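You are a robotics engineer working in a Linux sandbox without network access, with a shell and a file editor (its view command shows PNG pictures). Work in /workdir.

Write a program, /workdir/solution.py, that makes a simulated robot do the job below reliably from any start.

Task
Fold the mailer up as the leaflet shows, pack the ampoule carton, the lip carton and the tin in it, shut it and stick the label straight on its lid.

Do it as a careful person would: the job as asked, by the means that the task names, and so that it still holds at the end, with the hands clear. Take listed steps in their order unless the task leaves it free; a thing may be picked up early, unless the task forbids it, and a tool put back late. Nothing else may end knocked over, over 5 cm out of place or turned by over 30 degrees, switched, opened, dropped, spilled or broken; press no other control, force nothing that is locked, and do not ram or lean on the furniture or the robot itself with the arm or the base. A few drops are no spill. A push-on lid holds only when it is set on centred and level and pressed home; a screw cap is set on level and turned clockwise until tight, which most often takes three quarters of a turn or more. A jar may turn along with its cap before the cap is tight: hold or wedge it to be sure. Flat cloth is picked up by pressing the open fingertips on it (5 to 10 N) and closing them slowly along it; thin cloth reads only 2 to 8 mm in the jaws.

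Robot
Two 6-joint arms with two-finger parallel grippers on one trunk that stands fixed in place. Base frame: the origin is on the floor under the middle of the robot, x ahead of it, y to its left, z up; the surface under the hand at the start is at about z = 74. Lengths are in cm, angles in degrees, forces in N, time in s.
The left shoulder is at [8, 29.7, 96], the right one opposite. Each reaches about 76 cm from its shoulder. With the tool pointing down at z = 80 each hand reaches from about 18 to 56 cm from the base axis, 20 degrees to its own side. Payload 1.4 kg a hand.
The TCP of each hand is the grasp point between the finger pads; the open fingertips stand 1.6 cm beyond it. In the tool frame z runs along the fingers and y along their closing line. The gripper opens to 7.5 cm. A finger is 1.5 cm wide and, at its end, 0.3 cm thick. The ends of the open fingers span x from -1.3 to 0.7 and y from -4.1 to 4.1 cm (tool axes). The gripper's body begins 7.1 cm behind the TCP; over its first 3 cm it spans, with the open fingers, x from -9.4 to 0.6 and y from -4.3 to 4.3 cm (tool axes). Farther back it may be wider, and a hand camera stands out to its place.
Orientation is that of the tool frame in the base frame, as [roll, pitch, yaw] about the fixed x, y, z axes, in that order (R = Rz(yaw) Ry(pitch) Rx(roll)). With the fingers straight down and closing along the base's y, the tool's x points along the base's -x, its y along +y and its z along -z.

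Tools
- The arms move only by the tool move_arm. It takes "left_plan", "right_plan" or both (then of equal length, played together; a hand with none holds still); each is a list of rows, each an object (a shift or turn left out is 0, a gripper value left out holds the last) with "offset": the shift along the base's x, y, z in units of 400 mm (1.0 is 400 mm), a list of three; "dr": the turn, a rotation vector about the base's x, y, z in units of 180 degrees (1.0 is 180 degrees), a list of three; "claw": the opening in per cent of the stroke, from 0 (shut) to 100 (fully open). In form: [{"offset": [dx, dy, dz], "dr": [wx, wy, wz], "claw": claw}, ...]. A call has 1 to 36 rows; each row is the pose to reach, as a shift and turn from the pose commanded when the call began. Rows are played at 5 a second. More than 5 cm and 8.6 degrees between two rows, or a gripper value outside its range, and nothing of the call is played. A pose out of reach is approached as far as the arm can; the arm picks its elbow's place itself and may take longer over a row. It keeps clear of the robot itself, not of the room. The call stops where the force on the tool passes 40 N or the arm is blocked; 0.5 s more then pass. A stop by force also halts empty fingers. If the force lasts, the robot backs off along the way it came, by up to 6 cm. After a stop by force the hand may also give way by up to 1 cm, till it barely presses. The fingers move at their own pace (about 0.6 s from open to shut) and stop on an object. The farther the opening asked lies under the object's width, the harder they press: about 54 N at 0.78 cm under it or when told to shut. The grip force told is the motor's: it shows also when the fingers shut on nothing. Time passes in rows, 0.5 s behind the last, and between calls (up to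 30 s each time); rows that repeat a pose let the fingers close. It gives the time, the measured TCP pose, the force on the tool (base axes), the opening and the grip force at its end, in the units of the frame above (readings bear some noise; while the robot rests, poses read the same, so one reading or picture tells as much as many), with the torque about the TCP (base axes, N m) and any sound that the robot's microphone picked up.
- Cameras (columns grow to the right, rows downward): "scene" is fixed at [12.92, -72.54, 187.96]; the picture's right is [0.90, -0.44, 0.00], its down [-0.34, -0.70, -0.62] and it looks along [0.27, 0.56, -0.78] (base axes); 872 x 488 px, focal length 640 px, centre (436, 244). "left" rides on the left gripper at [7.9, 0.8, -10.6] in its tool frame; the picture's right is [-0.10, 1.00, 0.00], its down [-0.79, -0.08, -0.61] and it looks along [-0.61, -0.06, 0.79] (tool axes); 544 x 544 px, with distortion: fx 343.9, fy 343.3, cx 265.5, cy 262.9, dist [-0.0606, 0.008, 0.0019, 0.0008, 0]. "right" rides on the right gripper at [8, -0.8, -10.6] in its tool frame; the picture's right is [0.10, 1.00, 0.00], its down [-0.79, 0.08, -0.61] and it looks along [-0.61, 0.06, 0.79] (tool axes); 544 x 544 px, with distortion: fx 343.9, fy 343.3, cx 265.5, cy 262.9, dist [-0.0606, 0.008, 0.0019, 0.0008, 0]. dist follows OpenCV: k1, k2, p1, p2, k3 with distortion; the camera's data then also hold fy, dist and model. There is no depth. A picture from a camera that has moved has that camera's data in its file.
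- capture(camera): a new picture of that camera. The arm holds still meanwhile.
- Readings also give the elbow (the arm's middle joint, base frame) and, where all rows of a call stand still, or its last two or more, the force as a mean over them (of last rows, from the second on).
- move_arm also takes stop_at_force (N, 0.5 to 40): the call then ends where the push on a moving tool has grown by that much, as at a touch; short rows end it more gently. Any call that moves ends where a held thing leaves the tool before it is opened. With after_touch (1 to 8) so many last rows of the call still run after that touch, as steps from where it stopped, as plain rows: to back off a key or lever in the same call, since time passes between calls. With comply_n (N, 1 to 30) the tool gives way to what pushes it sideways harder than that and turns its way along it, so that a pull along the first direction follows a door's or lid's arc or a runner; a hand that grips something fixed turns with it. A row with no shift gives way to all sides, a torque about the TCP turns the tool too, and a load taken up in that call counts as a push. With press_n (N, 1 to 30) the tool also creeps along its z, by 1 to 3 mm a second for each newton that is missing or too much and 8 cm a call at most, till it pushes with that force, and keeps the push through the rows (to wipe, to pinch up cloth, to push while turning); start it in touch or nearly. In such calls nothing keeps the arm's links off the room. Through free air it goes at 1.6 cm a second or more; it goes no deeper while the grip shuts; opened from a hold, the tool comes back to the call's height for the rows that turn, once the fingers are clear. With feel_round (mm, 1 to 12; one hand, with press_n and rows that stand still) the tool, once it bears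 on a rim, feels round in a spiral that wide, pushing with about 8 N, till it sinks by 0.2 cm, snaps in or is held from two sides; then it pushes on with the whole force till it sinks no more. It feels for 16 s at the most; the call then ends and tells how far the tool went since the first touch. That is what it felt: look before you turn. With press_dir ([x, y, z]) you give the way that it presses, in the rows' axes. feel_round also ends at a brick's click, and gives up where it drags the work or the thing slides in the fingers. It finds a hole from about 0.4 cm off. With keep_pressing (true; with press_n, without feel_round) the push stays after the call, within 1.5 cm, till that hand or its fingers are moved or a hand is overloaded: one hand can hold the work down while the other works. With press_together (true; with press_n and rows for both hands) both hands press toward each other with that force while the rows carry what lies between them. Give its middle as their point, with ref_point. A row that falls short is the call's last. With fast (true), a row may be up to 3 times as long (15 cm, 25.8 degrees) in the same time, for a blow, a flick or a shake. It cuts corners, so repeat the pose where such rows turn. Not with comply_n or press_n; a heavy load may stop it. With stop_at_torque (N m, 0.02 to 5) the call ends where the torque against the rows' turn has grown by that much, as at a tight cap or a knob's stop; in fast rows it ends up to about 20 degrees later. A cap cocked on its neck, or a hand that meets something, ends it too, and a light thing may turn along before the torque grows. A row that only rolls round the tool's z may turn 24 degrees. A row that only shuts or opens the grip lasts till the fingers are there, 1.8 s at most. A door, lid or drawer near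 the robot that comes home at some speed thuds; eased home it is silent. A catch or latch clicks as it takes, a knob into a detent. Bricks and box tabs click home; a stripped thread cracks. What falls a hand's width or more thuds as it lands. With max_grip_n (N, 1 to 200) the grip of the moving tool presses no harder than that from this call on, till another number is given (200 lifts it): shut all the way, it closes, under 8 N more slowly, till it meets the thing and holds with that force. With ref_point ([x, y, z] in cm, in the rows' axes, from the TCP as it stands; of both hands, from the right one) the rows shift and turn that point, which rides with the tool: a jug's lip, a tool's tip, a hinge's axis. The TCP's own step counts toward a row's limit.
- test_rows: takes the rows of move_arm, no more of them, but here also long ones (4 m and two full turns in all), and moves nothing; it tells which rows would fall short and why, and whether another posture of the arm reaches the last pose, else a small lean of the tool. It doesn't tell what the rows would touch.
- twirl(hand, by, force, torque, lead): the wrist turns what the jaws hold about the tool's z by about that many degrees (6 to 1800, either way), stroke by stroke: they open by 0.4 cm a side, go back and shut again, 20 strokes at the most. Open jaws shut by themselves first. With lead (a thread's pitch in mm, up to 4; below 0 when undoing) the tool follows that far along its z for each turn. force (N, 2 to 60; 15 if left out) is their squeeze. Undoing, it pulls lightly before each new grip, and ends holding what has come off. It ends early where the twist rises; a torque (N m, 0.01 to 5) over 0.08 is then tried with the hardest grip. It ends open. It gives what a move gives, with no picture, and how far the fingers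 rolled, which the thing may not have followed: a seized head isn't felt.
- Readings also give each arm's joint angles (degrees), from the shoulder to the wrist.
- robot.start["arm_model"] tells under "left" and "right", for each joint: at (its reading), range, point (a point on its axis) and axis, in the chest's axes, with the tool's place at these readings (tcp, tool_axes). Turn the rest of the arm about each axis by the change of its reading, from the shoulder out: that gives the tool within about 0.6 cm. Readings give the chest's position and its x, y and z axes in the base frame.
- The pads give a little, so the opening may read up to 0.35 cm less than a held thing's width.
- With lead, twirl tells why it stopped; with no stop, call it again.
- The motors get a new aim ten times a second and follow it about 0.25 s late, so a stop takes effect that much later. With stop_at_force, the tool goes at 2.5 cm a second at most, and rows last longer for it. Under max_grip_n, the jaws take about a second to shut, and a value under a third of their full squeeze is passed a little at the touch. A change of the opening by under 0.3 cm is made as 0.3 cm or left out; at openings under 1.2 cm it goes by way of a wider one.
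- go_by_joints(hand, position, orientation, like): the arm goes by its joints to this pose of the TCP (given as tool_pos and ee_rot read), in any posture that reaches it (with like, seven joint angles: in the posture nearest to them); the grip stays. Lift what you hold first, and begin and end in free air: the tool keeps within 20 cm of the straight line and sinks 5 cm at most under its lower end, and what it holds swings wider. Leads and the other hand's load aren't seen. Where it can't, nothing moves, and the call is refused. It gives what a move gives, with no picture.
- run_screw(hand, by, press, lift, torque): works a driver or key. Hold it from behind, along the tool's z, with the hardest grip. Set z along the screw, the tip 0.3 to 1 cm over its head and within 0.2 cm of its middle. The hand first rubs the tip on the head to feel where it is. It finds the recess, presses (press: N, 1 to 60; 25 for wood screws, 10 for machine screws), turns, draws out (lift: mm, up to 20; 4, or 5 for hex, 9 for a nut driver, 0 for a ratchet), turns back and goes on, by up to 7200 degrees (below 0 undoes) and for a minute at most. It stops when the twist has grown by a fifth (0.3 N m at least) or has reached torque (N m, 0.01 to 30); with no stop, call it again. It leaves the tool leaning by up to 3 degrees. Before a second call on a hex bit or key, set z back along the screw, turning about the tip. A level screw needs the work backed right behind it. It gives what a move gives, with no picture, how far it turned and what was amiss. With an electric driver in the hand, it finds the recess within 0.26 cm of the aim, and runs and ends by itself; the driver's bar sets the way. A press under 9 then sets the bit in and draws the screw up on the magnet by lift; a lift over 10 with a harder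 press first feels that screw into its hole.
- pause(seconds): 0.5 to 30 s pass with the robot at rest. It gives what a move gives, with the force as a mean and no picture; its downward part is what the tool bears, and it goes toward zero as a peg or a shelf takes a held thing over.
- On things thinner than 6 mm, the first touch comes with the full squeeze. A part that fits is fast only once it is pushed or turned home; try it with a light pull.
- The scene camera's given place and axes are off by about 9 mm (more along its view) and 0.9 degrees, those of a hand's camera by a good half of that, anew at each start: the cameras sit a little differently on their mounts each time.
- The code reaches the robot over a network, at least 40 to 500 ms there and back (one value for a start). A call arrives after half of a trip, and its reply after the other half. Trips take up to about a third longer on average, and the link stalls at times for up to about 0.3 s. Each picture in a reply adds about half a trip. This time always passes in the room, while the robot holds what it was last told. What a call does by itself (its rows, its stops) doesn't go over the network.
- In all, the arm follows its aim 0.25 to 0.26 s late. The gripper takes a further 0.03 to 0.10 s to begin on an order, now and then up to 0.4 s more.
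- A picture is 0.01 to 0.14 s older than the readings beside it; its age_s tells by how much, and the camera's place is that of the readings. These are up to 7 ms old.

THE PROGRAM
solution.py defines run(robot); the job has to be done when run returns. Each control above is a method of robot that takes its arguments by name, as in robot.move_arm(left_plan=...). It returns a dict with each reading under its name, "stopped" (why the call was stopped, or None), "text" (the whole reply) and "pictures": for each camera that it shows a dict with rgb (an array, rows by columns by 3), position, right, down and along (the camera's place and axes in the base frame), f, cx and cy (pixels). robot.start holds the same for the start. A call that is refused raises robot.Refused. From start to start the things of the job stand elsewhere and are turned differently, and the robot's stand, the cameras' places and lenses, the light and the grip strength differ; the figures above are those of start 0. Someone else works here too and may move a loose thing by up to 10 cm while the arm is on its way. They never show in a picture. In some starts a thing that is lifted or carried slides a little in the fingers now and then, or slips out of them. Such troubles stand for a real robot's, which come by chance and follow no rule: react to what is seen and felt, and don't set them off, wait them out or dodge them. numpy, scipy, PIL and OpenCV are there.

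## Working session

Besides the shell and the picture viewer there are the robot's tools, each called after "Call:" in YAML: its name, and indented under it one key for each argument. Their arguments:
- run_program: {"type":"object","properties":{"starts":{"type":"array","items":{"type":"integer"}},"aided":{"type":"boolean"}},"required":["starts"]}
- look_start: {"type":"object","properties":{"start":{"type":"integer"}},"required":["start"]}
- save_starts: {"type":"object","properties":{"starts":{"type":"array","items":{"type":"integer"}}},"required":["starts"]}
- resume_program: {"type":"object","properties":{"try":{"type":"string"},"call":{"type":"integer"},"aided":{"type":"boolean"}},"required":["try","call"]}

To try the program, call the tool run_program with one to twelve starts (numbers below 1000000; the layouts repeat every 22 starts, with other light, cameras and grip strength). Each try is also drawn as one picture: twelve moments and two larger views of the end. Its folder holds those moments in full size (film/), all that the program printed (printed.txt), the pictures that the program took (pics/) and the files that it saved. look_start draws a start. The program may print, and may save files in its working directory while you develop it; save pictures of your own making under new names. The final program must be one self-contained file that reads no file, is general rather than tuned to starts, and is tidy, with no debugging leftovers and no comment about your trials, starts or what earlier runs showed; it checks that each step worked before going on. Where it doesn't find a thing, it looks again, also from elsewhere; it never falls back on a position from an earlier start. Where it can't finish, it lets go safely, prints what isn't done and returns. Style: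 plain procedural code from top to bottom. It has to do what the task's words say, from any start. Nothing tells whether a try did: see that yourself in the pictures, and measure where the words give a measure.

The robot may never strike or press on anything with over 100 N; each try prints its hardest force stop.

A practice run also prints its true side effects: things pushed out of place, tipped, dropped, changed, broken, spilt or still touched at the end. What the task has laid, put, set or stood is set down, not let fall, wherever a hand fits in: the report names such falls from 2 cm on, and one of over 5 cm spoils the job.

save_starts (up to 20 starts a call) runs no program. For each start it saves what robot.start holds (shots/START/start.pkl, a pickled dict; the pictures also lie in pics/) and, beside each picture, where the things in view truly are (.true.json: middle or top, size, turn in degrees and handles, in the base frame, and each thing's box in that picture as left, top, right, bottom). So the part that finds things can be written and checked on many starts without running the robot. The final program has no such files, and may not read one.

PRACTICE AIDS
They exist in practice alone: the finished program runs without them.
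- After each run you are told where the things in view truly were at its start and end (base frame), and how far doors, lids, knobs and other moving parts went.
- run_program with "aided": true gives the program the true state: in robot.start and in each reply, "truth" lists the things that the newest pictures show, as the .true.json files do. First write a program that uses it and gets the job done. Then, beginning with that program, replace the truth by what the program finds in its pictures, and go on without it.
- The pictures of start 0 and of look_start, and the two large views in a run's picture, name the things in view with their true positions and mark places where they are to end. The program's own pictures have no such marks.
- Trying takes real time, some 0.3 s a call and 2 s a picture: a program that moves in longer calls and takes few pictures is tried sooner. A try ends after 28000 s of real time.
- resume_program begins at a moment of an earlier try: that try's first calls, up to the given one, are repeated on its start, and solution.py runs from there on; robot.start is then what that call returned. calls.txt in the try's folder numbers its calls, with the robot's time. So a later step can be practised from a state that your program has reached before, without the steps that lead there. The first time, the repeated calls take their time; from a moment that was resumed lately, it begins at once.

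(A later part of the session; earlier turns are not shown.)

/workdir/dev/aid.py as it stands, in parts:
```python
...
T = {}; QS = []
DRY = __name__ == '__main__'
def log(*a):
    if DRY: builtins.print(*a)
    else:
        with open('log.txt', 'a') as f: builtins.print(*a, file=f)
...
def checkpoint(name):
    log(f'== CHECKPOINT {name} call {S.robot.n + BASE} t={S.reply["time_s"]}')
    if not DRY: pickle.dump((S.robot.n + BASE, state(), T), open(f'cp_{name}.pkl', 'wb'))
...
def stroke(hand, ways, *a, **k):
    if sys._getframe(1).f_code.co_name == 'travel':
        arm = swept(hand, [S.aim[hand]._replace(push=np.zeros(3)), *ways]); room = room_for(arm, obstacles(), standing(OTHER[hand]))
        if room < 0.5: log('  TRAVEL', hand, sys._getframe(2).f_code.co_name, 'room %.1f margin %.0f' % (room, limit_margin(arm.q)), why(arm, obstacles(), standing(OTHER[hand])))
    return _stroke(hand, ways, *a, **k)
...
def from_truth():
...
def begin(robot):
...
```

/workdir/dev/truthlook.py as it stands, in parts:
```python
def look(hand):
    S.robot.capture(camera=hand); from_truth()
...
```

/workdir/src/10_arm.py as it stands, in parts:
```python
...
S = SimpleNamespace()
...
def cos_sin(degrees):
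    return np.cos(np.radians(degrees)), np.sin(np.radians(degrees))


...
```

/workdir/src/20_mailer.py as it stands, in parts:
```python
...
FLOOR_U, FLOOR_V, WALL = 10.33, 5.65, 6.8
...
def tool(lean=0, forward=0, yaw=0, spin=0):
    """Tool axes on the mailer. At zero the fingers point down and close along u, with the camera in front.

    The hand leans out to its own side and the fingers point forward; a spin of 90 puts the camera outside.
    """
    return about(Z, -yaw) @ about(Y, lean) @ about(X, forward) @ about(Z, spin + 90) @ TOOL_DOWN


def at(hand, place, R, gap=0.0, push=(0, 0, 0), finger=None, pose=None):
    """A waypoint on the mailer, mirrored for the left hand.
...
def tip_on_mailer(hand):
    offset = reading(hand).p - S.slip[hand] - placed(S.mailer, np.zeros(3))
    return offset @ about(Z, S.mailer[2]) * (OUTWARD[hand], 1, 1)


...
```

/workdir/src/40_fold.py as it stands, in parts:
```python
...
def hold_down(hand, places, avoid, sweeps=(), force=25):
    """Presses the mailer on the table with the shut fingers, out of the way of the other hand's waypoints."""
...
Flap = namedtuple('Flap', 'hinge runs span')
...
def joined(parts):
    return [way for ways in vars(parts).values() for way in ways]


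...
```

```bash
cd /workdir && cat src/40_fold.py src/45_walls.py
```

```text
# ---------------------------------------------------------------- laying the blank straight

def room_round(pose):
    """The room between the flat blank at this pose and the tray or the feeder."""
    points = placed(pose, BLANK_OUTLINE)
    rooms = []
    for name in ('tray', 'feeder'):
        local = (points - placed(S.places[name], np.zeros(3))) @ about(Z, S.places[name][2])
        beyond = np.abs(local[:, :2]) - np.array(SIZES[name][:2]) / 2
        rooms.append((length(np.maximum(beyond, 0)) + np.minimum(beyond.max(1), 0)).min())
    return rooms


def work_pose(x):
    """The straight pose at this distance that leaves most room beside the side flaps and suits both arms."""
    def cost(y):
        tray, feeder = room_round((x, y, -90))
        return 3 * max(4.5 - tray, 0) + 3 * max(6 - feeder, 0) + 0.25 * abs(y)
    return np.array([x, min(np.arange(-22, 22, 0.5), key=cost), -90])


def next_pose(goal):
    """Where the next drag should take the blank: nearer to the goal, clear of the other things, on the table."""
    turn = wrap(goal[2] - S.mailer[2])
    turn /= np.ceil(max(abs(turn), 1) / 40)

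    def cost(pose):
        total = 0.2 * length(pose[:2] - goal[:2])
        for share in (0.35, 0.7, 1):
            on_way = S.mailer + share * (pose - S.mailer)
            ahead = placed(on_way, BLANK_OUTLINE)[:, 0]
            total += sum(max(1.5 - room, 0) for room in room_round(on_way))
            total += max(max(BEAM[0] + 1.5, S.edge - 7) - ahead.min(), 0) + max(ahead.max() - S.edge - 46.5, 0)
        return total
    shifts = np.arange(-10, 10.1, 1.25)
    return min((np.array([goal[0] + dx, goal[1] + dy, S.mailer[2] + turn]) for dx, dy in product(shifts, shifts)), key=cost)


def drag(target):
    """Both hands press on the card and carry it over the table to the target pose."""
    start = S.mailer.copy()
    poses = [start + share * (target - start) for share in np.linspace(0, 1, 5)]
    spots = np.vstack([[(u, v, CARD) for u, v in product(np.linspace(-8, 8, 7), (-2, 1, 4, 8))],
                       [(u, v, CARD) for u, v in product((-15, -13, 13, 15), (-2, 0, 2))],
                       [(u, v, CARD) for u, v in product((-6, 0, 6), (-9, 15)) if abs(S.folds.get('front wall', 0)) < 5]])
    tracks = np.array([placed(pose, spots) for pose in poses])
    middle = tracks[2].mean(0)
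    plans = {}
    for hand in HANDS:
        liked = np.array([min(middle[0] - 2, 42), 0.7 * middle[1] - 9 * OUTWARD[hand], TABLE])
        off_table = np.maximum(S.edge + 3 - tracks[..., 0].min(0), 0)
        track = tracks[:, np.argmin(length(tracks[2] - liked) + 9 * off_table)]

        def make(lean, forward, yaw):
            R = tool(lean, forward, yaw)
            ahead = about(Z, 90) @ (track[-1] - track[0]) * (OUTWARD[hand], 1, 0)
            pull = 3.8 * ahead / max(length(ahead), 0.5)
            steps = ([(track[0], 9, 0), (track[0], 1.5, 0), (track[0], -0.1, 0), (track[0], -0.1, -8 * Z)]
                     + [(p, -0.1, pull - 8 * Z) for p in track] + [(track[-1], -0.1, -7 * Z), (track[-1], 0, 0), (track[-1], 9, 0)])
            return [at(hand, (0, 0, CARD + dip(R) + z), R, push=push + np.zeros(3), pose=(*p[:2], -90)) for p, z, push in steps]
        other = swept('left', plans['left']) if plans else None
        plans[hand] = make(**choose(hand, make, obstacles(), other, lean=(25, 35, 15), forward=(10, 20, 30, 0), yaw=(0, 20, 40)))
    arrive({hand: ways[0] for hand, ways in plans.items()})
    for part, cm in ((slice(1, 2), 3), (slice(2, -1), 0.9), (slice(-1, None), 3)):
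        if not move({hand: ways[part] for hand, ways in plans.items()}, cm, settle=0):
            raise Failed('the hands were stopped while they moved the blank')
    S.mailer = target


def arrive(goals):
    """Brings both hands to their goals, the one first that the other is less in the way of."""
    cloud = obstacles()
    costs = {hand: trouble(hand, [goal], cloud, standing(OTHER[hand])) for hand, goal in goals.items()}
    order = sorted(goals, key=costs.get)
    if costs[order[0]] > 6:
        park(order[1])
    for hand in order:
        travel(hand, goals[hand])


def lay_straight(x):
    for _ in range(9):
        goal = work_pose(x)
        if length(goal[:2] - S.mailer[:2]) < 1.5 and abs(wrap(goal[2] - S.mailer[2])) < 5:
            return
        drag(next_pose(goal))
        find_mailer()
    raise Failed('the blank could not be laid straight')


# ---------------------------------------------------------------- creasing flaps that lie on the table

def hold_down(hand, places, avoid, sweeps=(), force=25):
    """Presses the mailer on the table with the shut fingers, out of the way of the other hand's waypoints."""
    def make(place, lean, forward, yaw):
        R = tool(lean, forward, yaw)
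        return [at(hand, (*place, z + CARD + dip(R)), R, push=push)
                for z, push in ((9, (0, 0, 0)), (1.8, (0, 0, 0)), (-0.1, (0, 0, 0)), (-0.1, (0, 0, -force)))]
    chosen = choose(hand, make, obstacles(sweeps=sweeps), swept(OTHER[hand], avoid),
                    place=places, lean=(25, 35, 15, 45), forward=(10, 20, 30, 0), yaw=(0, 20, -20, 40))
    arrive({hand: make(**chosen)[0], OTHER[hand]: avoid[0]})
    look(hand)
    ways = make(**chosen)
    stroke(hand, ways[:2], cm=3, settle=0)
    stroke(hand, ways[2:], cm=0.7)


def let_go(hand):
    here = S.aim[hand]
    stroke(hand, [shifted(here, 0.3 * Z), shifted(here, 8.5 * Z)], cm=2.5, settle=0)


# A flap that lies on the table: a point of its hinge, the way it runs from there and how far.
Flap = namedtuple('Flap', 'hinge runs span')


def round_hinge(flap, angle, radius, behind=0.45, lowest=0.5):
    """The place just behind the flap's outer face at this angle and distance from its hinge."""
    c, s = cos_sin(angle)
    place = flap.hinge + flap.runs * (radius * c + behind * s)
    return place + Z * max(CARD / 2 + radius * s - behind * c, lowest)


def leaning(flap, R, lean):
    return about(np.cross(flap.runs, Z), -lean) @ R


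def pry_ways(hand, flap, R, floor=0.0, edge=0.0):
    """The upright finger meets the table beside the flap, pushes on its edge and lifts it by friction."""
    def beside(out, z, inward=0, down=0):
        return at(hand, flap.hinge + flap.runs * (flap.span + 0.3 + out) + z * Z, R, push=-inward * flap.runs - down * Z)
    lift = []
    for angle in np.linspace(0, 48, 4):
        c, s = cos_sin(angle)
        lift.append(at(hand, flap.hinge + flap.runs * (0.3 + edge + flap.span * c) + Z * (floor + 0.3 + flap.span * s), R,
                       push=-7.5 * (c * flap.runs + 0.3 * s * Z)))
    return SimpleNamespace(over=[beside(1.3, 9), beside(1.3, 3)], touch=[beside(1.3, dip(R)), beside(1.3, dip(R) - 0.1, down=6)],
                           push=[beside(1.3, floor, 2, 4), beside(0, floor, 10, 4), beside(0, floor, 7.5, 3)], lift=lift,
                           leave=[beside(0.5, 0.75 * flap.span + 0.5), beside(1.8, 0.6 * flap.span)])


def joined(parts):
    return [way for ways in vars(parts).values() for way in ways]


def pry(hand, flap, R):
    stroke(hand, pry_ways(hand, flap, R).over, cm=3)
    look(hand)
    ways = pry_ways(hand, flap, R)
    stroke(hand, ways.over[1:] + ways.touch, cm=0.8)
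    floor = tip_on_mailer(hand)[2]
    stroke(hand, pry_ways(hand, flap, R, floor).push, cm=0.6)
    edge = np.clip((tip_on_mailer(hand) - flap.hinge) @ flap.runs - flap.span - 0.3, -0.8, 0.8)
    ways = pry_ways(hand, flap, R, floor, edge)
    stroke(hand, ways.lift, cm=1.6, settle=0)
    stroke(hand, ways.leave, cm=2)


def scoop_ways(hand, flap, R, leans, radius, top):
    """The leaning finger gets under the raised edge and carries the flap round its hinge to the top angle."""
    def way(angle, distance, push=(0, 0, 0)):
        tilted = leaning(flap, R, np.interp(angle, (0, 70), leans))
        return at(hand, round_hinge(flap, angle, distance, lowest=dip(tilted) + 0.15), tilted, push=push)
    span = flap.span
    enter = [way(30, span + 3), way(0, span + 1.5), way(0, span - 0.6), way(20, span - 0.9), way(40, span - 1.4)]
    carry = [way(angle, radius) for angle in np.linspace(60, top, 2 + int(top - 60) // 18)]
    if top < 170:
        return SimpleNamespace(enter=enter, carry=carry, leave=[way(top - 25, span), way(top - 40, span + 3)])
    return SimpleNamespace(enter=enter, carry=carry + [way(top + 3, radius, -4 * Z)],
                           leave=[way(150, radius), way(120, radius), way(95, radius + 0.5), way(72, span + 0.5), way(62, span + 4)])


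def crease(hand, name, flap, postures, leans, radius, top, hold_places, pressed=0.0):
    """Lifts a flap off the table and folds it to the top angle, while the other hand holds the blank down."""
    cloud = obstacles(without=[name])
    upright = choose(hand, lambda R: joined(pry_ways(hand, flap, R)), cloud, None, R=postures)['R']
    scoop = choose(hand, lambda R, leans: joined(scoop_ways(hand, flap, R, leans, radius, top)), cloud, None, R=postures, leans=leans)
    path = joined(pry_ways(hand, flap, upright)) + joined(scoop_ways(hand, flap, radius=radius, top=top, **scoop))
    hold_down(OTHER[hand], hold_places, path, [{name: angle} for angle in np.arange(90, top + 1, 40)])
    for _ in range(3):
        pry(hand, flap, upright)
        look(hand)
        if raised(name):
            break
    ways = scoop_ways(hand, flap, radius=radius, top=top, **scoop)
    stroke(hand, ways.enter[:1], cm=3, settle=0)
    stroke(hand, ways.enter[1:] + ways.carry, settle=1 + round(5 * pressed))
    stroke(hand, ways.leave, cm=1.8)
    look(hand)
    let_go(OTHER[hand])


def raised(name):
    return True


def fold_front_wall():
    flap = Flap(np.array([2.5, -FLOOR_V, 0]), -Y, WALL)
    crease('right', 'front wall', flap, [tool(lean, spin=90) for lean in (12, 20, 5)], [(25, 35), (15, 30), (8, 25), (4, 15)],
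           4.8, 172, [(0, 3.8), (1, 3.8), (2, 4.2)])


def lift_side_flap(hand):
    flap = Flap(np.array([17.5, 0, 0]), X, FLAP_U - 17.5)
    crease(hand, hand + ' inner wall', flap, [tool(0, forward, yaw) for yaw in (0, 15) for forward in (5, 12, 18)],
           [(45, 45), (35, 40), (25, 35)], 5, 85, [(3, 0), (5, 0)])


def fold_back_ear(hand):
    flap = Flap(np.array([EAR_U, 8.5, 0]), X, 5.1)
    crease(hand, hand + ' back ear', flap, [tool(0, forward, yaw) for yaw in (0, 15, 25) for forward in (8, 15, 22)],
           [(45, 45), (35, 40), (25, 35)], 3.5, 172, [(3, 4), (5, 3.5)], pressed=1.5)


# ---------------------------------------------------------------- folding flaps that stand

def pinch_fold_ways(hand, hinge, runs, toward, R, radius):
    """One open finger leads a standing flap round its hinge; then both press it flat on the panel it hangs on."""
    def way(angle, gap, distance=radius, behind=0.45):
        c, s = cos_sin(angle)
        return at(hand, hinge + runs * (distance * c + behind * s) + toward * (distance * s - behind * c), R, gap, finger=toward)
    flat = at(hand, hinge - runs * radius + toward * 0.2, R, 1.6)
    return SimpleNamespace(
        carry=[way(angle, 5.5) for angle in (-25, 0, 25, 50, 75, 100, 120, 135)] + [way(150, 3.6), flat],
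        leave=[flat, way(150, 3.6), way(130, 5), way(110, 5.5), way(90, 5.5, behind=1.0)])


def fold_front_ear(hand):
    name = hand + ' front ear'

    def make(lean, forward):
        ways = pinch_fold_ways(hand, np.array([EAR_U + 0.6, -FLOOR_V, 2.6]), X, Y, tool(lean, forward, spin=90), 3.8)
        ways.carry[:0] = [shifted(ways.carry[0], 6.5 * Z)]
        ways.leave += [shifted(ways.leave[-1], 6.5 * Z)]
        return ways
    chosen = choose(hand, lambda **choice: joined(make(**choice)), obstacles(without=[name, 'front wall']), None,
                    lean=(28, 20, 12), forward=(0, 8))
    hold_down(OTHER[hand], [(4, 2), (6, 3)], joined(make(**chosen)), force=15)
    look(hand)
    ways = make(**chosen)
    stroke(hand, ways.carry[:2], cm=2.5, settle=0)
    stroke(hand, ways.carry[2:])
    grip(hand, 0, force=8, wait=1.0)
    stroke(hand, ways.leave)
    look(hand)
    let_go(OTHER[hand])


# ---------------------------------------------------------------- the back wall and the double side walls

def back_wall_ways(hand, forwards):
    """The fingers take the standing back ear from above and lead it round the back wall's hinge."""
    def way(angle, gap=0.0, back_off=0.0, push=(0, 0, 0)):
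        R = tool(0, np.interp(angle, (0, 90), forwards))
        pinch = np.array([EAR_U, FLOOR_V, CARD / 2]) + about(X, angle) @ (0, 3.7, 3.6)
        return at(hand, pinch + (1.0 - back_off) * R[:, 2], R, gap, push)
    return SimpleNamespace(take=[way(0, 4.5, 7), way(0, 4.5, 3.5), way(0, 4.5)],
                           carry=[way(angle) for angle in np.linspace(0, 90, 7)], press=[way(90, push=-8 * Z)],
                           leave=[way(90, 3.5), way(90, 3.5, 7)])


def raise_back_wall(hand):
    name = hand + ' back ear'
    chosen = choose(hand, lambda forwards: joined(back_wall_ways(hand, forwards)),
                    obstacles(without=[name, 'back wall', hand + ' front ear']), None, forwards=[(15, 30), (22, 30), (28, 32), (8, 25)])
    hold_down(OTHER[hand], [(1, -1), (3, -1), (1, 1), (3, 1)], joined(back_wall_ways(hand, **chosen)),
              [{'back wall': angle} for angle in (30, 60, 75, 90)], force=18)
    look(hand)
    ways = back_wall_ways(hand, **chosen)
    stroke(hand, ways.take, cm=2)
    grip(hand, 0, force=10)
    for way in ways.carry:
        stroke(hand, [way], cm=0.8)
    look(hand)
    grip(hand, 0, force=30)
    stroke(hand, ways.press)
    let_go(OTHER[hand])


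def roll_ways(hand, forward):
    """The shut fingers raise the side flap; then one holds the outer wall while the other leads the inner wall down."""
    flap = Flap(np.array([FLOOR_U, -0.7, 0]), X, FLAP_U - FLOOR_U)

    def behind(angle, radius, lean, gap):
        R = tool(lean, forward)
        return at(hand, round_hinge(flap, angle, radius, lowest=1.0), R, gap, finger=Z)

    def astride(outer, inner):
        across = np.array(inner) - outer
        R = tool(np.degrees(np.arctan2(across[1], -across[0])), forward)
        return at(hand, ((outer[0] + inner[0]) / 2, flap.hinge[1], (outer[1] + inner[1]) / 2), R, length(across))
    return SimpleNamespace(
        enter=[behind(25, 18, 45, 0), behind(0, 16, 45, 0), behind(0, 12, 45, 0)],
        carry=[behind(20, 11.3, 50, 0), behind(40, 10.8, 58, 2.5), behind(55, 10.6, 62, 5), behind(72, 10.6, 62, 7.3),
               behind(88, 10.6, 62, 7.3), astride((10.5, 3.6), (7.2, 10.2))],
        roll=[astride((10.45, 3.6), (6.1, 8.8)), astride((10.45, 3.6), (5.7, 7.1)), astride((10.45, 3.6), (6, 5.4)),
              astride((10.45, 3.4), (7, 3.9)), astride((10.45, 2.6), (8.4, 2.6))])


def roll_side(hand):
    parts = [f'{hand} {name}' for name in ('outer wall', 'wall top', 'inner wall', 'front ear', 'back ear')]
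    chosen = choose(hand, lambda forward: joined(roll_ways(hand, forward)), obstacles(without=parts), standing(OTHER[hand]),
                    forward=(24, 28, 20, 15))
    travel(hand, roll_ways(hand, **chosen).enter[0])
    look(hand)
    ways = roll_ways(hand, **chosen)
    stroke(hand, ways.enter, cm=1.8)
    for way in ways.carry + ways.roll:
        stroke(hand, [way], max_grip_n=200)
    look(hand)
    grip(hand, 0, force=25)
    look(hand)
```

```bash
cd /workdir && cat dev/aid.py dev/truthlook.py dev/mk dev/lg dev/t1.py dev/t4.py
```

```text
# ================================================================ development aids
import builtins, pickle, json, base64, sys, time
np.set_printoptions(precision=2, suppress=True, linewidth=200)
T = {}; QS = []
DRY = __name__ == '__main__'
def log(*a):
    if DRY: builtins.print(*a)
    else:
        with open('log.txt', 'a') as f: builtins.print(*a, file=f)
def note(r):
    for t in r.get('truth') or []: T[t['name']] = t
def short(n): return ''.join(w[0] if w not in ('wing', 'top') else w[0].upper() for w in n.split())
def angles(r):
    d = {t['name'].replace('mailer ', ''): t for t in r.get('truth') or []}
    m = d.get('mailer')
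    return (f"{m['centre'][0]},{m['centre'][1]},{m['yaw']:.0f} t{m.get('tilt')} " if m else '') + ' '.join(short(n) + ':%.0f' % t['now'] for n, t in sorted(d.items()) if 'now' in t and abs(t['now']) > 1.5)
class Spy:
    def __init__(self, robot): self.r = robot; self.start = robot.start; self.n = 0; self.Refused = robot.Refused; self.looks = []
    def move_arm(self, **kw):
        r = self.r.move_arm(**kw); self.n += 1; note(r)
        extra = [l for l in r['text'].split('\n') if l and not l.startswith(('left_', 'right_', 'left joints allow', 'right joints allow', 'time_s', 'chest', 'truth', 'stops so'))]
        if extra or r['stopped']: log('   TEXT', r['stopped'], extra)
        return r
    def capture(self, camera):
        r = self.r.capture(camera=camera); self.n += 1; note(r)
        log(f'#{self.n + BASE} cap {camera[0]}', angles(r))
        self.looks.append(dict(call=self.n + BASE, camera=camera, truth=dict(T), fresh=[t['name'] for t in r.get('truth') or []], state=state(), reply={k: v for k, v in r.items() if k not in ('pictures', 'truth')}))
        if not DRY: pickle.dump(self.looks, open('looks.pkl', 'wb'))
        return r
    def __getattr__(self, k): return getattr(self.r, k)
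def state(): return pickle.loads(pickle.dumps({k: (v if k not in ('aim', 'sent') else {h: tuple(w) for h, w in v.items()}) for k, v in vars(S).items() if k not in ('robot', 'reply')}))
def checkpoint(name):
    log(f'== CHECKPOINT {name} call {S.robot.n + BASE} t={S.reply["time_s"]}')
    if not DRY: pickle.dump((S.robot.n + BASE, state(), T), open(f'cp_{name}.pkl', 'wb'))
def why(arm, cloud, other):
    c = arm.centres[:arm.real]; d, i = cloud.query(c); d = d - arm.radii; r, b = np.unravel_index(d.argmin(), d.shape)
    loc = (cloud.data[i[r, b]] - placed(S.mailer, np.zeros(3))) @ about(Z, S.mailer[2])
    out = 'cloud %.1f ball %d row %d/%d at %s' % (d.min(), b, r, arm.real, loc.round(0))
    out += ' table %.1f' % (c[..., 2] - TABLE - arm.radii)[:, :len(ARM_BALLS)].min()
    out += ' beam %.1f' % (np.hypot(np.maximum(arm.centres[:, 5:, 0] - BEAM[0], 0), np.maximum(arm.centres[:, 5:, 2] - BEAM[1], 0)) - arm.radii[5:]).min()
    if other is not None: out += ' arm %.1f' % min((length(arm.centres[:, :, None] - o[None, None]) - arm.radii[:, None] - other.radii).min() for o in other.centres)
    return out
_move, _choose = move, choose
def move(plans, *a, **k):
    ok = _move(plans, *a, **k)
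    if not DRY and ok:
        for h in plans: QS.append((h, loaded_joints(h, [S.aim[h]]), loaded_joints(h, [S.sent[h]])[0], S.lead[h], S.reply[h + '_joint angles'], S.aim[h].push))
        pickle.dump(QS, open('qs.pkl', 'wb'))
    f = sys._getframe(1); names = []
    while f and len(names) < 2:
        if f.f_code.co_name not in ('stroke', 'grip'): names.append(f'{f.f_code.co_name}:{f.f_lineno}')
        f = f.f_back
    if VERBOSE and not DRY and (VERBOSE > 1 or not names[0].startswith(('travel', 'let_go')) or not ok):
        B = about(Z, S.mailer[2])
        for h, w in plans.items():
            f1 = lambda v: ' '.join('%.1f' % x for x in v)
            log(f'#{S.robot.n + BASE} {names[0].split(":")[0]} {h[0]} tip {f1(tip_on_mailer(h))} err {f1((reading(h).p - w[-1].p) @ B * (OUTWARD[h], 1, 1))} F {" ".join("%.0f" % x for x in np.array(S.reply[h + "_ft_force"]) @ B * (OUTWARD[h], 1, 1))} g{S.reply[h + "_finger_gap"]} |', angles(S.reply))
    return ok
def choose(hand, make, cloud, other, **choices):
    t = time.time(); c = _choose(hand, make, cloud, other, **choices); ways = make(**c); arm = swept(hand, ways)
    cost = trouble(hand, ways, cloud, other)
    if cost > 3 or (DRY and '-v' in sys.argv):
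        log('  choose', sys._getframe(1).f_code.co_name, hand[0], {k: (v if np.ndim(v) < 2 else [i for i, x in enumerate(choices[k]) if x is v][0]) for k, v in c.items()},
            'cost %.1f margin %.0f q3 %.0f room %.1f (%.1fs)' % (cost, limit_margin(arm.q), arm.q[:, 2].min(), room_for(arm, cloud, other), time.time() - t), why(arm, cloud, other) if room_for(arm, cloud, other) < 1 else '')
    return c
_stroke = stroke
def stroke(hand, ways, *a, **k):
    if sys._getframe(1).f_code.co_name == 'travel':
        arm = swept(hand, [S.aim[hand]._replace(push=np.zeros(3)), *ways]); room = room_for(arm, obstacles(), standing(OTHER[hand]))
        if room < 0.5: log('  TRAVEL', hand, sys._getframe(2).f_code.co_name, 'room %.1f margin %.0f' % (room, limit_margin(arm.q)), why(arm, obstacles(), standing(OTHER[hand])))
    return _stroke(hand, ways, *a, **k)
def pose_of(t): return np.array([t['centre'][0], t['centre'][1], t['yaw']])
def from_truth():
    if DRY and hasattr(S, 'mailer'): return
    S.mailer = pose_of(T['mailer'])
    S.folds.update({n[7:]: t['now'] for n, t in T.items() if 'now' in t and n.startswith('mailer ')})
    for a, b in (('tray', 'goods tray'), ('feeder', 'label feeder'), ('label', 'label')):
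        if b in T: S.places[a] = pose_of(T[b])
    if 'feeder' not in S.places: S.places['feeder'] = np.r_[placed(S.places['label'], (0, 4.3, 0))[:2], S.places['label'][2]]
    if 'tray' not in S.places: S.places['tray'] = np.array([T['tin']['centre'][0] + 3.2, T['tin']['centre'][1], -90])
    S.edge = S.places['label'][0] - 21.5
class Dry:
    Refused = RuntimeError
    def __init__(self, start):
        self.start = pickle.load(open(f'/workdir/shots/{start}/start.pkl', 'rb')); self.time = 0; self.pics = 0
        self.start['truth'] = sum((json.load(open(f'/workdir/shots/{start}/pics/000_{c}.true.json'))['things'] for c in ('scene', 'left', 'right')), [])
        self.s = {k: v for k, v in self.start.items() if k != 'truth'}; self.s['text'] = ''
    def move_arm(self, **kw):
        for h in HANDS:
            for r in kw.get(h + '_plan', [])[-1:]:
                self.s[h + '_tool_pos'] = np.array(self.s[h + '_tool_pos']) + 40 * np.array(r['offset'])
                self.s[h + '_ee_rot'] = Rotation.from_matrix(turned(180 * np.array(r['dr'])) @ Rotation.from_euler('xyz', self.s[h + '_ee_rot'], degrees=True).as_matrix()).as_euler('xyz', degrees=True)
                self.s[h + '_finger_gap'] = r['claw'] * 0.075; n = len(kw[h + '_plan'])
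        self.s['time_s'] = round(self.s['time_s'] + 0.8 + 0.2 * n, 1)
        return dict(self.s)
    def capture(self, camera): return dict(self.s)
def begin(robot):
    global BASE
    S.robot = Spy(robot); S.reply = robot.start; note(robot.start)
    S.aim, S.sent, S.lead, S.folds, S.places = {}, {}, {}, {}, {}
    S.slip, S.twist = {h: np.zeros(3) for h in HANDS}, {h: np.eye(3) for h in HANDS}
    for h in HANDS: start_from_reading(h, robot.start[h + '_finger_gap'])
    if RESUME:
        BASE, st, t = pickle.loads(base64.b64decode(RESUME)); T.update(t)
        for k, v in st.items(): setattr(S, k, v if k not in ('aim', 'sent') else {h: Way(*w) for h, w in v.items()})
        if not DRY: note(robot.start)
        else:
            for h, w in S.sent.items(): robot.s.update({h + '_tool_pos': w.p - FINGERTIP * w.R[:, 2], h + '_ee_rot': Rotation.from_matrix(w.R).as_euler('xyz', degrees=True)})
BASE, VERBOSE, RESUME = 0, 1, None
def look(hand):
    S.robot.capture(camera=hand); from_truth()
def find_mailer():
    S.robot.capture(camera='scene'); from_truth()
if DRY:
    def tip_on_mailer(hand): return (S.aim[hand].p - placed(S.mailer, np.zeros(3))) @ about(Z, S.mailer[2]) * (OUTWARD[hand], 1, 1)
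#!/usr/bin/env python3
"""mk TEST [-r cp.pkl] [-d starts...] [-u]: builds solution.py from src + dev aids, and dry-runs it"""
import sys,glob,base64,subprocess,os
os.chdir('/workdir'); a=sys.argv[1:]
parts=sorted(glob.glob('src/*.py'))+['dev/aid.py']+([] if '-u' in a else ['dev/truthlook.py'])+[a[0]]
s=''.join(open(p).read() for p in parts)
if '-r' in a: s+='RESUME = %r\n'%base64.b64encode(open(a[a.index('-r')+1],'rb').read())
s+='''if DRY:
    run(Dry(int(sys.argv[1]))); print('dry ok', S.reply['time_s'], 's', S.robot.n, 'calls', len(S.robot.looks), 'looks')
'''
open('solution.py','w').write(s); compile(s,'solution.py','exec')
if '-d' in a:
    for k in a[a.index('-d')+1:]:
        if not k.isdigit(): break
        r=subprocess.run(['python3','solution.py',k]+(['-v'] if '-v' in a else []),capture_output=True,text=True)
        print('--- start',k); print('\n'.join(l for l in r.stdout.split('\n') if l and ' cap ' not in l and 'CHECKP' not in l)+r.stderr[-600:])
#!/bin/bash
# lg [run-number-or-dir] [grep pattern]
cd /workdir; if [ -z "$1" ] || [ "$1" = - ]; then d=$(ls -d runs/* | tail -1); else d=$(ls -d runs/$1* | tail -1); fi; echo $d; grep -E "${2:-.}" $d/log.txt | cut -c1-200; cat $d/printed.txt | tail -8
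def expect(**k):
    if DRY: S.folds.update({a.replace('_', ' '): b for a, b in k.items()})
def run(robot):
    begin(robot); from_truth()
    lay_straight(max(S.edge + 14.5, 36.5)); checkpoint('straight')
    fold_front_wall(); expect(front_wall=92); checkpoint('front')
    fold_front_ear('right'); expect(right_front_ear=98)
    fold_front_ear('left'); expect(left_front_ear=98); checkpoint('frontears')
    if S.mailer[0] > max(S.edge + 7, 40) + 2: lay_straight(max(S.edge + 7, 40))
    for h in ('right', 'left'):
        lift_side_flap(h); expect(**{h + ' inner wall': 15, h + ' wall top': 15, h + ' outer wall': 8})
        fold_back_ear(h); expect(**{h + ' back ear': 98})
    checkpoint('flat')
def run(robot):
    begin(robot); from_truth()
    hand='right'
    def way(angle, gap=0.0, back_off=0.0, push=(0, 0, 0)):
        R = tool(0, 3 + angle)
        pinch = np.array([EAR_U, FLOOR_V, CARD / 2]) + about(X, angle) @ (0, 3.2, 3.6)
        return at(hand, pinch + (1.0 - back_off) * R[:, 2], R, gap, push)
    path=[way(0,4.5,7),way(0,4.5),way(25),way(50)]
    hold_down('left', [(1, 1), (3, 1)], path, force=22)
    look(hand)
    stroke(hand, path[:2], cm=2)
    grip(hand, 0, force=20)
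    for a in (4, 8, 14, 22, 32, 42, 50):
        stroke(hand, [way(a)], cm=0.8)
        log('    cmd', a, 'M', np.array(S.reply['right_moment']) @ about(Z, S.mailer[2]), 'rot err', turn_between(S.aim[hand].R, reading(hand).R) @ about(Z, S.mailer[2]), 'grip', S.reply['right_grasp_force'])
    look(hand)
    for a in (40, 30, 22):
        stroke(hand, [way(a)], cm=0.8)
        log('    cmd', a, 'M', np.array(S.reply['right_moment']) @ about(Z, S.mailer[2]), 'rot err', turn_between(S.aim[hand].R, reading(hand).R) @ about(Z, S.mailer[2]))
    grip(hand, 3)
    stroke(hand, [way(20, 3, 6)]); look(hand); let_go('left'); find_mailer()
```

View /workdir/start0/pics/000_scene.png

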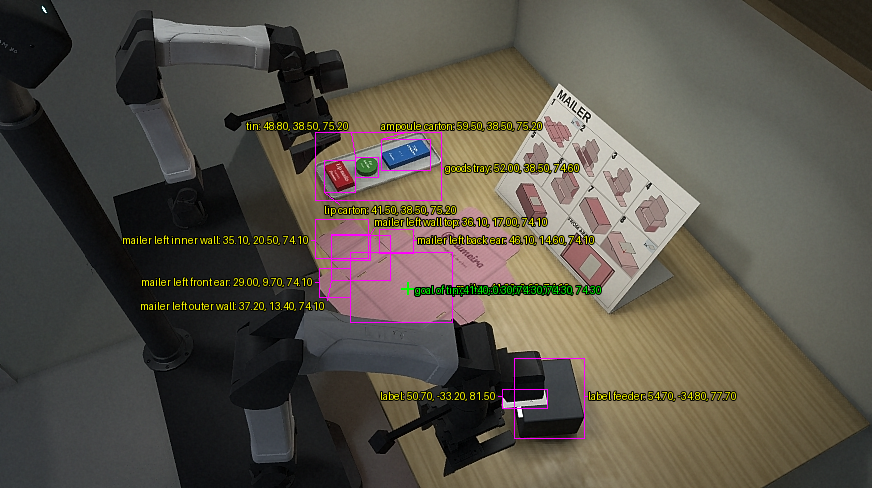

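```bash
cd /workdir && ls runs runs/029_start1 runs/029_start1/* v old | head -120; cat shots/1/pics/000_scene.true.json | head -c 5000
```

```text
runs/029_start1/calls.txt
runs/029_start1/film.png
runs/029_start1/log.txt
runs/029_start1/looks.pkl
runs/029_start1/printed.txt
runs/029_start1/qs.pkl
runs/029_start1/solution.py

old:
base.py
coll.py
coll0.py
e2.py
e3.py
e_lift.py
exp.py
kin.py
probes.py
sheet.py

runs:
003_start1
004_start1
005_start1
006_start1
007_start1
008_start1
009_start1
010_start1
011_start1
012_start1
013_start1
014_start1
015_start1
016_start1
017_start1
018_start1
019_start1
020_start1
020_start13
020_start23
020_start45
021_start1
022_start1
023_start1
024_start1
025_start1
026_start1
027_start1
028_start1
029_start1

runs/029_start1:
calls.txt
film
film.png
log.txt
looks.pkl
pics
printed.txt
qs.pkl
solution.py

runs/029_start1/film:
00_217s.png
01_217s.png
02_229s.png
03_229s.png
04_229s.png
05_242s.png
06_242s.png
07_250s.png
08_250s.png
09_250s.png
10_250s.png
11_250s.png

runs/029_start1/pics:
155_left.json
155_left.png
158_right.json
158_right.png
169_right.json
169_right.png
176_right.json
176_right.png
178_scene.json
178_scene.png

v:
a.png
b.png
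lay.py
leaf.png
qs.py
rect.py
sc0.png
sc12.png
sc18.png
sc6.png
top.py
{"time_s": 0.0, "things": [{"name": "mailer", "centre": [40.7, -3.7, 74.1], "size": [20.6, 11.3, 0.3], "yaw": -99.0, "tilt": 0, "foot_top_z": [74.0, 74.3], "box": [399, 241, 523, 319]}, {"name": "ampoule carton", "centre": [54.5, 28.5, 75.2], "size": [5.2, 11.5, 1.6], "yaw": -88.0, "tilt": 0, "foot_top_z": [74.4, 76.0], "box": [263, 176, 294, 242]}, {"name": "mailer inside", "top": [41.1, -3.8, 74.3], "size": [16.2, 8.6], "yaw": -99.0}, {"name": "lip carton", "centre": [36.5, 28.5, 75.2], "size": [8.5, 4.6, 1.6], "yaw": -88.0, "tilt": 0, "foot_top_z": [74.4, 76.0], "box": [249, 293, 301, 324]}, {"name": "tin", "centre": [43.8, 28.5, 75.2], "size": [5.6, 5.6, 1.7], "yaw": -90.0, "tilt": 0, "foot_top_z": [74.4, 76.1], "box": [259, 250, 293, 283]}, {"name": "label", "centre": [47.0, -42.6, 81.5], "size": [6.0, 8.0, 0.0], "yaw": -90.0, "tilt": 0, "foot_top_z": [81.4, 81.6], "box": [673, 202, 715, 249]}, {"name": "label feeder", "centre": [51.3, -42.6, 77.7], "size": [12.0, 11.8, 7.5], "yaw": -90.0, "tilt": 0, "foot_top_z": [74.0, 81.5], "box": [638, 169, 729, 243]}, {"name": "mailer right inner wall", "centre": [37.5, -24.7, 74.1], "handles": [[37.1, -27.2, 74.1]], "moves": "turns", "axis": [-0.99, 0.15, 0.0], "pivot": [38.0, -21.3, 74.1], "now": 0.0, "shut_open": [90.0, 0.0], "box": [562, 261, 604, 324]}, {"name": "mailer right wall top", "centre": [38.1, -21.0, 74.1], "moves": "turns", "axis": [-0.99, 0.15, 0.0], "pivot": [38.1, -20.7, 74.1], "now": 0.0, "shut_open": [90.0, 0.0], "box": [558, 261, 565, 322]}, {"name": "goods tray", "centre": [47.0, 28.5, 74.6], "size": [13.0, 30.0, 1.3], "yaw": -90.0, "tilt": 0, "foot_top_z": [74.0, 75.3], "box": [236, 169, 316, 336]}, {"name": "mailer right outer wall",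 "centre": [38.7, -17.3, 74.1], "moves": "turns", "axis": [-0.99, 0.15, 0.0], "pivot": [39.2, -13.9, 74.1], "now": -0.0, "shut_open": [90.0, 0.0], "box": [518, 254, 562, 324]}, {"name": "mailer right front ear", "centre": [30.0, -14.8, 74.1], "handles": [[30.1, -16.7, 74.1]], "moves": "turns", "axis": [-0.99, 0.15, 0.0], "pivot": [30.2, -12.2, 74.1], "now": -0.0, "shut_open": [90.0, 0.0], "box": [513, 320, 546, 357]}, {"name": "mailer right back ear", "centre": [47.6, -17.4, 74.1], "handles": [[47.0, -19.3, 74.1]], "moves": "turns", "axis": [-0.99, 0.15, 0.0], "pivot": [48.2, -15.0, 74.1], "now": 0.0, "shut_open": [90.0, 0.0], "box": [521, 219, 553, 256]}, {"name": "mailer left inner wall", "centre": [43.9, 17.2, 74.1], "handles": [[44.3, 19.7, 74.1]], "moves": "turns", "axis": [0.99, -0.15, 0.0], "pivot": [43.4, 13.9, 74.1], "now": 0.0, "shut_open": [90.0, 0.0], "box": [318, 236, 365, 298]}, {"name": "mailer left front ear", "centre": [33.8, 10.0, 74.1], "handles": [[34.5, 11.8, 74.1]], "moves": "turns", "axis": [0.99, -0.15, 0.0], "pivot": [33.2, 7.5, 74.1], "now": -0.0, "shut_open": [90.0, 0.0], "box": [367, 303, 401, 342]}, {"name": "mailer left wall top", "centre": [43.4, 13.6, 74.1], "moves": "turns", "axis": [0.99, -0.15, 0.0], "pivot": [43.3, 13.2, 74.1], "now": 0.0, "shut_open": [90.0, 0.0], "box": [356, 238, 369, 298]}]}
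```

```bash
cd /workdir && cat dev/t2.py; dev/lg 026 | head -90; dev/lg 029 'cmd|cap'
```

```text
def run(robot):
    begin(robot); from_truth()
    flap = Flap(np.array([2.5, -FLOOR_V, 0]), -Y, WALL); h='right'
    R = tool(12, spin=90)
    hold_down('left', [(2, 2), (2, 3)], joined(pry_ways(h, flap, R)), force=18)
    stroke('left', [S.aim['left']._replace(push=S.aim['left'].push - 4 * X)])
    for u, R, F in ((2.5, tool(12, spin=90), 7.5), (3.5, tool(0, spin=90), 7.5), (3.5, tool(0, 5, spin=90), 10)):
        flap = Flap(np.array([u, -FLOOR_V, 0]), -Y, WALL)
        ways = pry_ways(h, flap, R)
        stroke(h, ways.over, cm=3); look(h)
        stroke(h, ways.touch, cm=0.8)
        floor = tip_on_mailer(h)[2]
        stroke(h, pry_ways(h, flap, R, floor).push, cm=0.6)
        edge = np.clip((tip_on_mailer(h) - flap.hinge) @ flap.runs - flap.span - 0.3, -0.8, 0.8)
        for angle in (0, 4, 8, 14, 22):
            c, s = cos_sin(angle)
            stroke(h, [at(h, flap.hinge + flap.runs * (0.3 + edge + flap.span * c) + Z * (floor + 0.3 + flap.span * s), R, push=-F * (c * flap.runs + 0.3 * s * Z))], settle=0)
            log('   left F', S.reply['left_ft_force'], T.get('mailer front wall', {}).get('now'))
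            if not DRY and (tip_on_mailer(h) - S.aim[h].p * 0)[1] > -10.5: break
        stroke(h, ways.leave, cm=2)
        if not DRY and T['mailer front wall']['now'] > 3: break
runs/026_start1
#15 cap l 40.1,-6.2,-92 t0 
#16 hold_down l tip 1.9 1.9 2.4 err -0.1 -0.1 0.0 F 1 -1 2 g0.0 | 40.1,-6.2,-92 t0 
#17 hold_down l tip 2.3 1.7 0.0 err 0.3 -0.3 -0.4 F -1 0 20 g0.0 | 40.1,-6.2,-92 t0 
#18 run l tip 2.3 1.2 -0.1 err 0.3 -0.8 -0.6 F -1 5 19 g0.0 | 40.1,-6.2,-92 t0 
#19 run r tip 2.6 -14.1 2.9 err 0.1 -0.1 -0.1 F 0 -0 2 g0.0 | 40.1,-6.2,-92 t0 
#20 cap r 40.1,-6.2,-92 t0 
#21 run r tip 2.5 -14.2 0.2 err -0.0 -0.2 0.2 F 2 -1 13 g0.0 | 40.1,-6.2,-92 t0 
#22 run r tip 2.5 -12.6 0.3 err -0.0 0.2 0.1 F 2 -9 4 g0.0 | 40.1,-6.2,-92 t0 
#23 run r tip 2.5 -12.3 0.8 err -0.0 0.3 0.3 F 1 -5 -4 g0.0 | 40.1,-6.2,-92 t0 
   left F [3.5, 0.5, 21.1] 1.1
#24 run r tip 0.4 -7.6 2.7 err -2.1 5.0 1.7 F -3 2 -3 g0.0 | 40.1,-6.2,-92 t0 
   left F [3.7, 0.8, 19.7] 0.6
#25 run r tip 2.6 -14.8 3.8 err 0.1 -0.2 -0.2 F 1 0 2 g0.0 | 40.1,-6.2,-92 t0 
#26 run r tip 3.6 -14.3 3.0 err 0.1 -0.2 -0.0 F 0 -0 1 g0.0 | 40.1,-6.2,-92 t0 
#27 cap r 40.1,-6.2,-92 t0 
#28 run r tip 3.5 -14.3 -0.0 err -0.0 -0.3 0.1 F 1 -1 10 g0.0 | 40.1,-6.2,-92 t0 
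#29 run r tip 3.0 -12.6 0.2 err -0.5 0.1 0.2 F -1 -8 6 g0.0 | 40.1,-6.2,-92 t0 
#30 run r tip 3.1 -12.5 0.3 err -0.4 0.2 0.0 F -1 -9 -4 g0.0 | 40.1,-6.2,-92 t0 
   left F [4.8, 1.0, 19.3] 0.3
#31 run r tip 3.1 -12.4 0.7 err -0.4 0.2 -0.1 F -1 -8 -4 g0.0 | 40.1,-6.2,-92 t0 fw:4
   left F [4.6, -0.3, 19.6] 3.8
#32 run r tip 2.4 -9.6 1.6 err -1.1 3.0 0.4 F -1 -1 -3 g0.0 | 40.1,-6.2,-92 t0 
   left F [3.1, 0.7, 20.2] 0.3
#33 run r tip 3.5 -14.7 4.1 err -0.0 -0.1 -0.0 F 1 0 2 g0.0 | 40.1,-6.2,-92 t0 
#34 run r tip 3.4 -14.2 2.9 err -0.1 -0.2 -0.1 F -0 0 2 g0.0 | 40.1,-6.2,-92 t0 
#35 cap r 40.1,-6.2,-92 t0 
#36 run r tip 3.5 -14.3 0.0 err -0.0 -0.3 0.1 F -0 -1 11 g0.0 | 40.1,-6.2,-92 t0 
#37 run r tip 3.1 -12.6 0.1 err -0.4 0.2 0.1 F -1 -9 4 g0.0 | 40.1,-6.2,-92 t0 
#38 run r tip 3.4 -11.9 0.5 err -0.1 0.7 0.1 F -3 -9 -3 g0.0 | 40.5,-6.2,-90 t0 
   left F [3.8, 0.9, 19.1] 1.1
#39 run r tip 3.4 -11.9 0.8 err -0.1 0.7 0.0 F -1 -9 -4 g0.0 | 40.5,-6.2,-90 t0 fw:4
   left F [3.9, 0.8, 19.6] 4.1
#40 run r tip 1.7 -7.6 2.7 err -1.8 4.9 1.4 F -1 1 -2 g0.0 | 40.5,-6.2,-90 t0 
   left F [3.5, 0.3, 18.7] 0.2
#41 run r tip 3.6 -14.6 3.7 err 0.1 -0.0 -0.4 F 1 1 1 g0.0 | 40.5,-6.2,-90 t0 
runs/029_start1
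#124 cap l 40.3,-6.3,-92 t0 lbe:96 rbe:96 riw:16 rwT:7
#127 cap r 40.3,-6.3,-92 t0 lbe:96 lwT:6 rbe:96 rwT:7
    cmd 4 M [-0.13  0.05  0.14] rot err [-0.5   0.49  0.46] grip 17.6
    cmd 8 M [-0.17  0.09  0.16] rot err [-0.4   0.39  0.47] grip 17.1
    cmd 14 M [-0.25  0.03  0.13] rot err [-0.3   0.29  0.49] grip 17.1
    cmd 22 M [-0.29  0.01  0.15] rot err [0.1  0.63 0.5 ] grip 16.8
    cmd 32 M [-0.18 -0.02  0.13] rot err [0.1  0.9  0.53] grip 17.3
    cmd 42 M [-0.11  0.11  0.02] rot err [-0.2   0.57  0.46] grip 16.9
    cmd 50 M [-0.27  0.05  0.09] rot err [0.   0.78 0.64] grip 17.0
#137 cap r 40.2,-6.4,-93 t0 bw:48 lbe:96 rbe:89 riw:16 rwT:7
    cmd 40 M [0.09 0.05 0.12] rot err [-0.3   0.81  0.25]
    cmd 30 M [ 0.06 -0.03  0.02] rot err [-0.3   0.5   0.03]
    cmd 22 M [0.14 0.02 0.02] rot err [-0.5   0.18 -0.12]
#143 cap r 40.0,-6.5,-94 t0 bw:18 lbe:96 rbe:90 riw:16 rwT:7
#145 cap s 40.3,-6.5,-94 t18 bw:18 lbe:96 rbe:90 riw:16 rwT:7
```

```bash
cd /workdir
cat > dev/t5.py <<'E'
def pad_pry_ways(hand, flap, R, floor=0.0, edge=0.0, F=7.0, gap=7.0):
    def beside(out, z, inward=0, down=0):
        return at(hand, flap.hinge + flap.runs * (flap.span + out) + z * Z, R, gap, -inward * flap.runs - down * Z, finger=flap.runs)
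    lift = []
    for angle in np.linspace(0, 48, 4):
        c, s = cos_sin(angle)
        lift.append(at(hand, flap.hinge + flap.runs * (edge + flap.span * c) + Z * (floor + 0.3 + flap.span * s), R, gap,
                       -F * (c * flap.runs + 0.3 * s * Z), finger=flap.runs))
    return SimpleNamespace(over=[beside(1.3, 9), beside(1.3, 3)], touch=[beside(1.3, 0.1), beside(1.3, 0, down=6)],
                           push=[beside(1.3, floor, 2, 4), beside(0, floor, F + 2, 4), beside(0, floor, F, 3)], lift=lift,
                           leave=[beside(0.5, 0.75 * flap.span + 0.5), beside(1.8, 0.9 * flap.span)])
def run(robot):
    begin(robot); from_truth()
    flap = Flap(np.array([2.5, -FLOOR_V, 0]), -Y, WALL); h='right'
    R = tool(5, 10, spin=90)
    hold_down('left', [(6, 3.5), (7, 3.5)], joined(pad_pry_ways(h, flap, R)), force=22)
    for u, R, F in ((2.5, tool(5, 10, spin=90), 6), (2.5, tool(5, 16, spin=90), 5), (2.5, tool(0, 7, spin=90), 4)):
        ways = pad_pry_ways(h, flap, R, F=F)
        stroke(h, ways.over, cm=3); look(h)
        stroke(h, ways.touch, cm=0.8)
        tip = lambda: tip_on_mailer(h) + (S.aim[h].gap / 2) * np.sign(R[:, 1] @ flap.runs) * R[:, 1]
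        floor = tip()[2]
        stroke(h, pad_pry_ways(h, flap, R, floor, F=F).push, cm=0.6)
        edge = np.clip((tip() - flap.hinge) @ flap.runs - flap.span, -0.8, 0.8)
        log('floor, edge', floor, edge)
        ways = pad_pry_ways(h, flap, R, floor, edge, F=F)
        stroke(h, ways.lift, cm=1.8, settle=0)
        look(h)
        stroke(h, ways.leave, cm=2)
        if not DRY and T['mailer front wall']['now'] > 3: break
    checkpoint('pried')
E
dev/mk dev/t5.py -r runs/024_start1/cp_straight.pkl -d 1
```

```text
--- start 1
floor, edge 8.881784197001252e-16 -2.6645352591003757e-15
floor, edge 4.218847493575595e-15 -2.6645352591003757e-15
floor, edge -6.827871601444713e-15 -8.881784197001252e-16
dry ok 38.4 s 26 calls 7 looks
```

Call:
resume_program:
  try: "runs/024_start1"
  call: 12
  aided: true

```text
start 1: the program ran to its end; ended at 59 s after 26 calls; force stops 0; side effects: gift is still touched; picture: runs/030_start1/film.png
truly, at the start (base frame, cm): mailer middle [40.7, -3.7, 74.1], turned -99.0 degrees; ampoule carton middle [54.5, 28.5, 75.2], turned -88.0 degrees; mailer inside top [41.1, -3.8, 74.3], turned -99.0 degrees; lip carton middle [36.5, 28.5, 75.2], turned -88.0 degrees; tin middle [43.8, 28.5, 75.2], turned -90.0 degrees; label middle [47.0, -42.6, 81.5], turned -90.0 degrees; label feeder middle [51.3, -42.6, 77.7], turned -90.0 degrees; mailer right inner wall middle [37.5, -24.7, 74.1], turned to 0.0 degrees (shut 90.0, open 0.0); mailer right wall top middle [38.1, -21.0, 74.1], turned to 0.0 degrees (shut 90.0, open 0.0); goods tray middle [47.0, 28.5, 74.6], turned -90.0 degrees; mailer right outer wall middle [38.7, -17.3, 74.1], turned to -0.0 degrees (shut 90.0, open 0.0); mailer right front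 ear middle [30.0, -14.8, 74.1], turned to -0.0 degrees (shut 90.0, open 0.0); mailer right back ear middle [47.6, -17.4, 74.1], turned to 0.0 degrees (shut 90.0, open 0.0); mailer left inner wall middle [43.9, 17.2, 74.1], turned to 0.0 degrees (shut 90.0, open 0.0); mailer left front ear middle [33.8, 10.0, 74.1], turned to -0.0 degrees (shut 90.0, open 0.0); mailer left wall top middle [43.4, 13.6, 74.1], turned to 0.0 degrees (shut 90.0, open 0.0)
truly, at the end (base frame, cm): mailer middle [40.4, -6.3, 74.1], turned -91.0 degrees; ampoule carton middle [54.5, 28.5, 75.2], turned -88.0 degrees; mailer inside top [40.8, -6.3, 74.3], turned -91.0 degrees; lip carton middle [36.5, 28.5, 75.2], turned -88.0 degrees; tin middle [43.8, 28.5, 75.2], turned -90.0 degrees; label middle [47.0, -42.6, 81.5], turned -90.0 degrees; mailer left outer wall middle [40.6, 7.4, 74.1], turned to 0.0 degrees (shut 90.0, open 0.0); mailer left back ear middle [49.5, 6.1, 74.2], turned to 0.1 degrees (shut 90.0, open 0.0); mailer front wall middle [31.4, -6.2, 74.2], turned to 0.6 degrees (shut 90.0, open 0.0); mailer back wall middle [49.5, -6.4, 74.2], turned to 0.0 degrees (shut 90.0, open 0.0); mailer left wall top middle [40.6, 11.2, 74.2], turned to 0.2 degrees (shut 90.0, open 0.0); mailer right front ear middle [31.3, -18.7, 74.2], turned to 0.0 degrees (shut 90.0, open 0.0); mailer left front ear middle [31.6, 6.3, 74.2], turned to 0.0 degrees (shut 90.0, open 0.0); mailer left inner wall middle [40.6, 14.8, 74.2], turned to -0.0 degrees (shut 90.0, open 0.0); mailer left lid wing middle [58.5, 5.2, 74.2], turned to 0.0 degrees (shut 90.0, open 0.0); mailer lid middle [58.3, -6.6, 74.2], turned to -0.0 degrees (shut 90.0, open 0.0)
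truly, parts that move: mailer right inner wall turns from 90 (shut) to 0 (open) degrees: 0 at the start, 0 to 0 on the way, -0 at the end; mailer right wall top turns from 90 (shut) to 0 (open) degrees: 0 at the start, 0 to 0 on the way, -0 at the end; mailer right outer wall turns from 90 (shut) to 0 (open) degrees: -0 at the start, -0 to 0.4 on the way, 0.1 at the end; mailer right front ear turns from 90 (shut) to 0 (open) degrees: -0 at the start, -0 to -0 on the way, 0 at the end; mailer right back ear turns from 90 (shut) to 0 (open) degrees: 0 at the start, 0 to 0.2 on the way, 0.2 at the end; mailer left inner wall turns from 90 (shut) to 0 (open) degrees: 0 at the start, 0 to 0 on the way, -0 at the end; mailer left front ear turns from 90 (shut) to 0 (open) degrees: -0 at the start, -0 to -0 on the way, 0 at the end; mailer left wall top turns from 90 (shut) to 0 (open) degrees: 0 at the start, 0 to 0.2 on the way, 0.2 at the end
```

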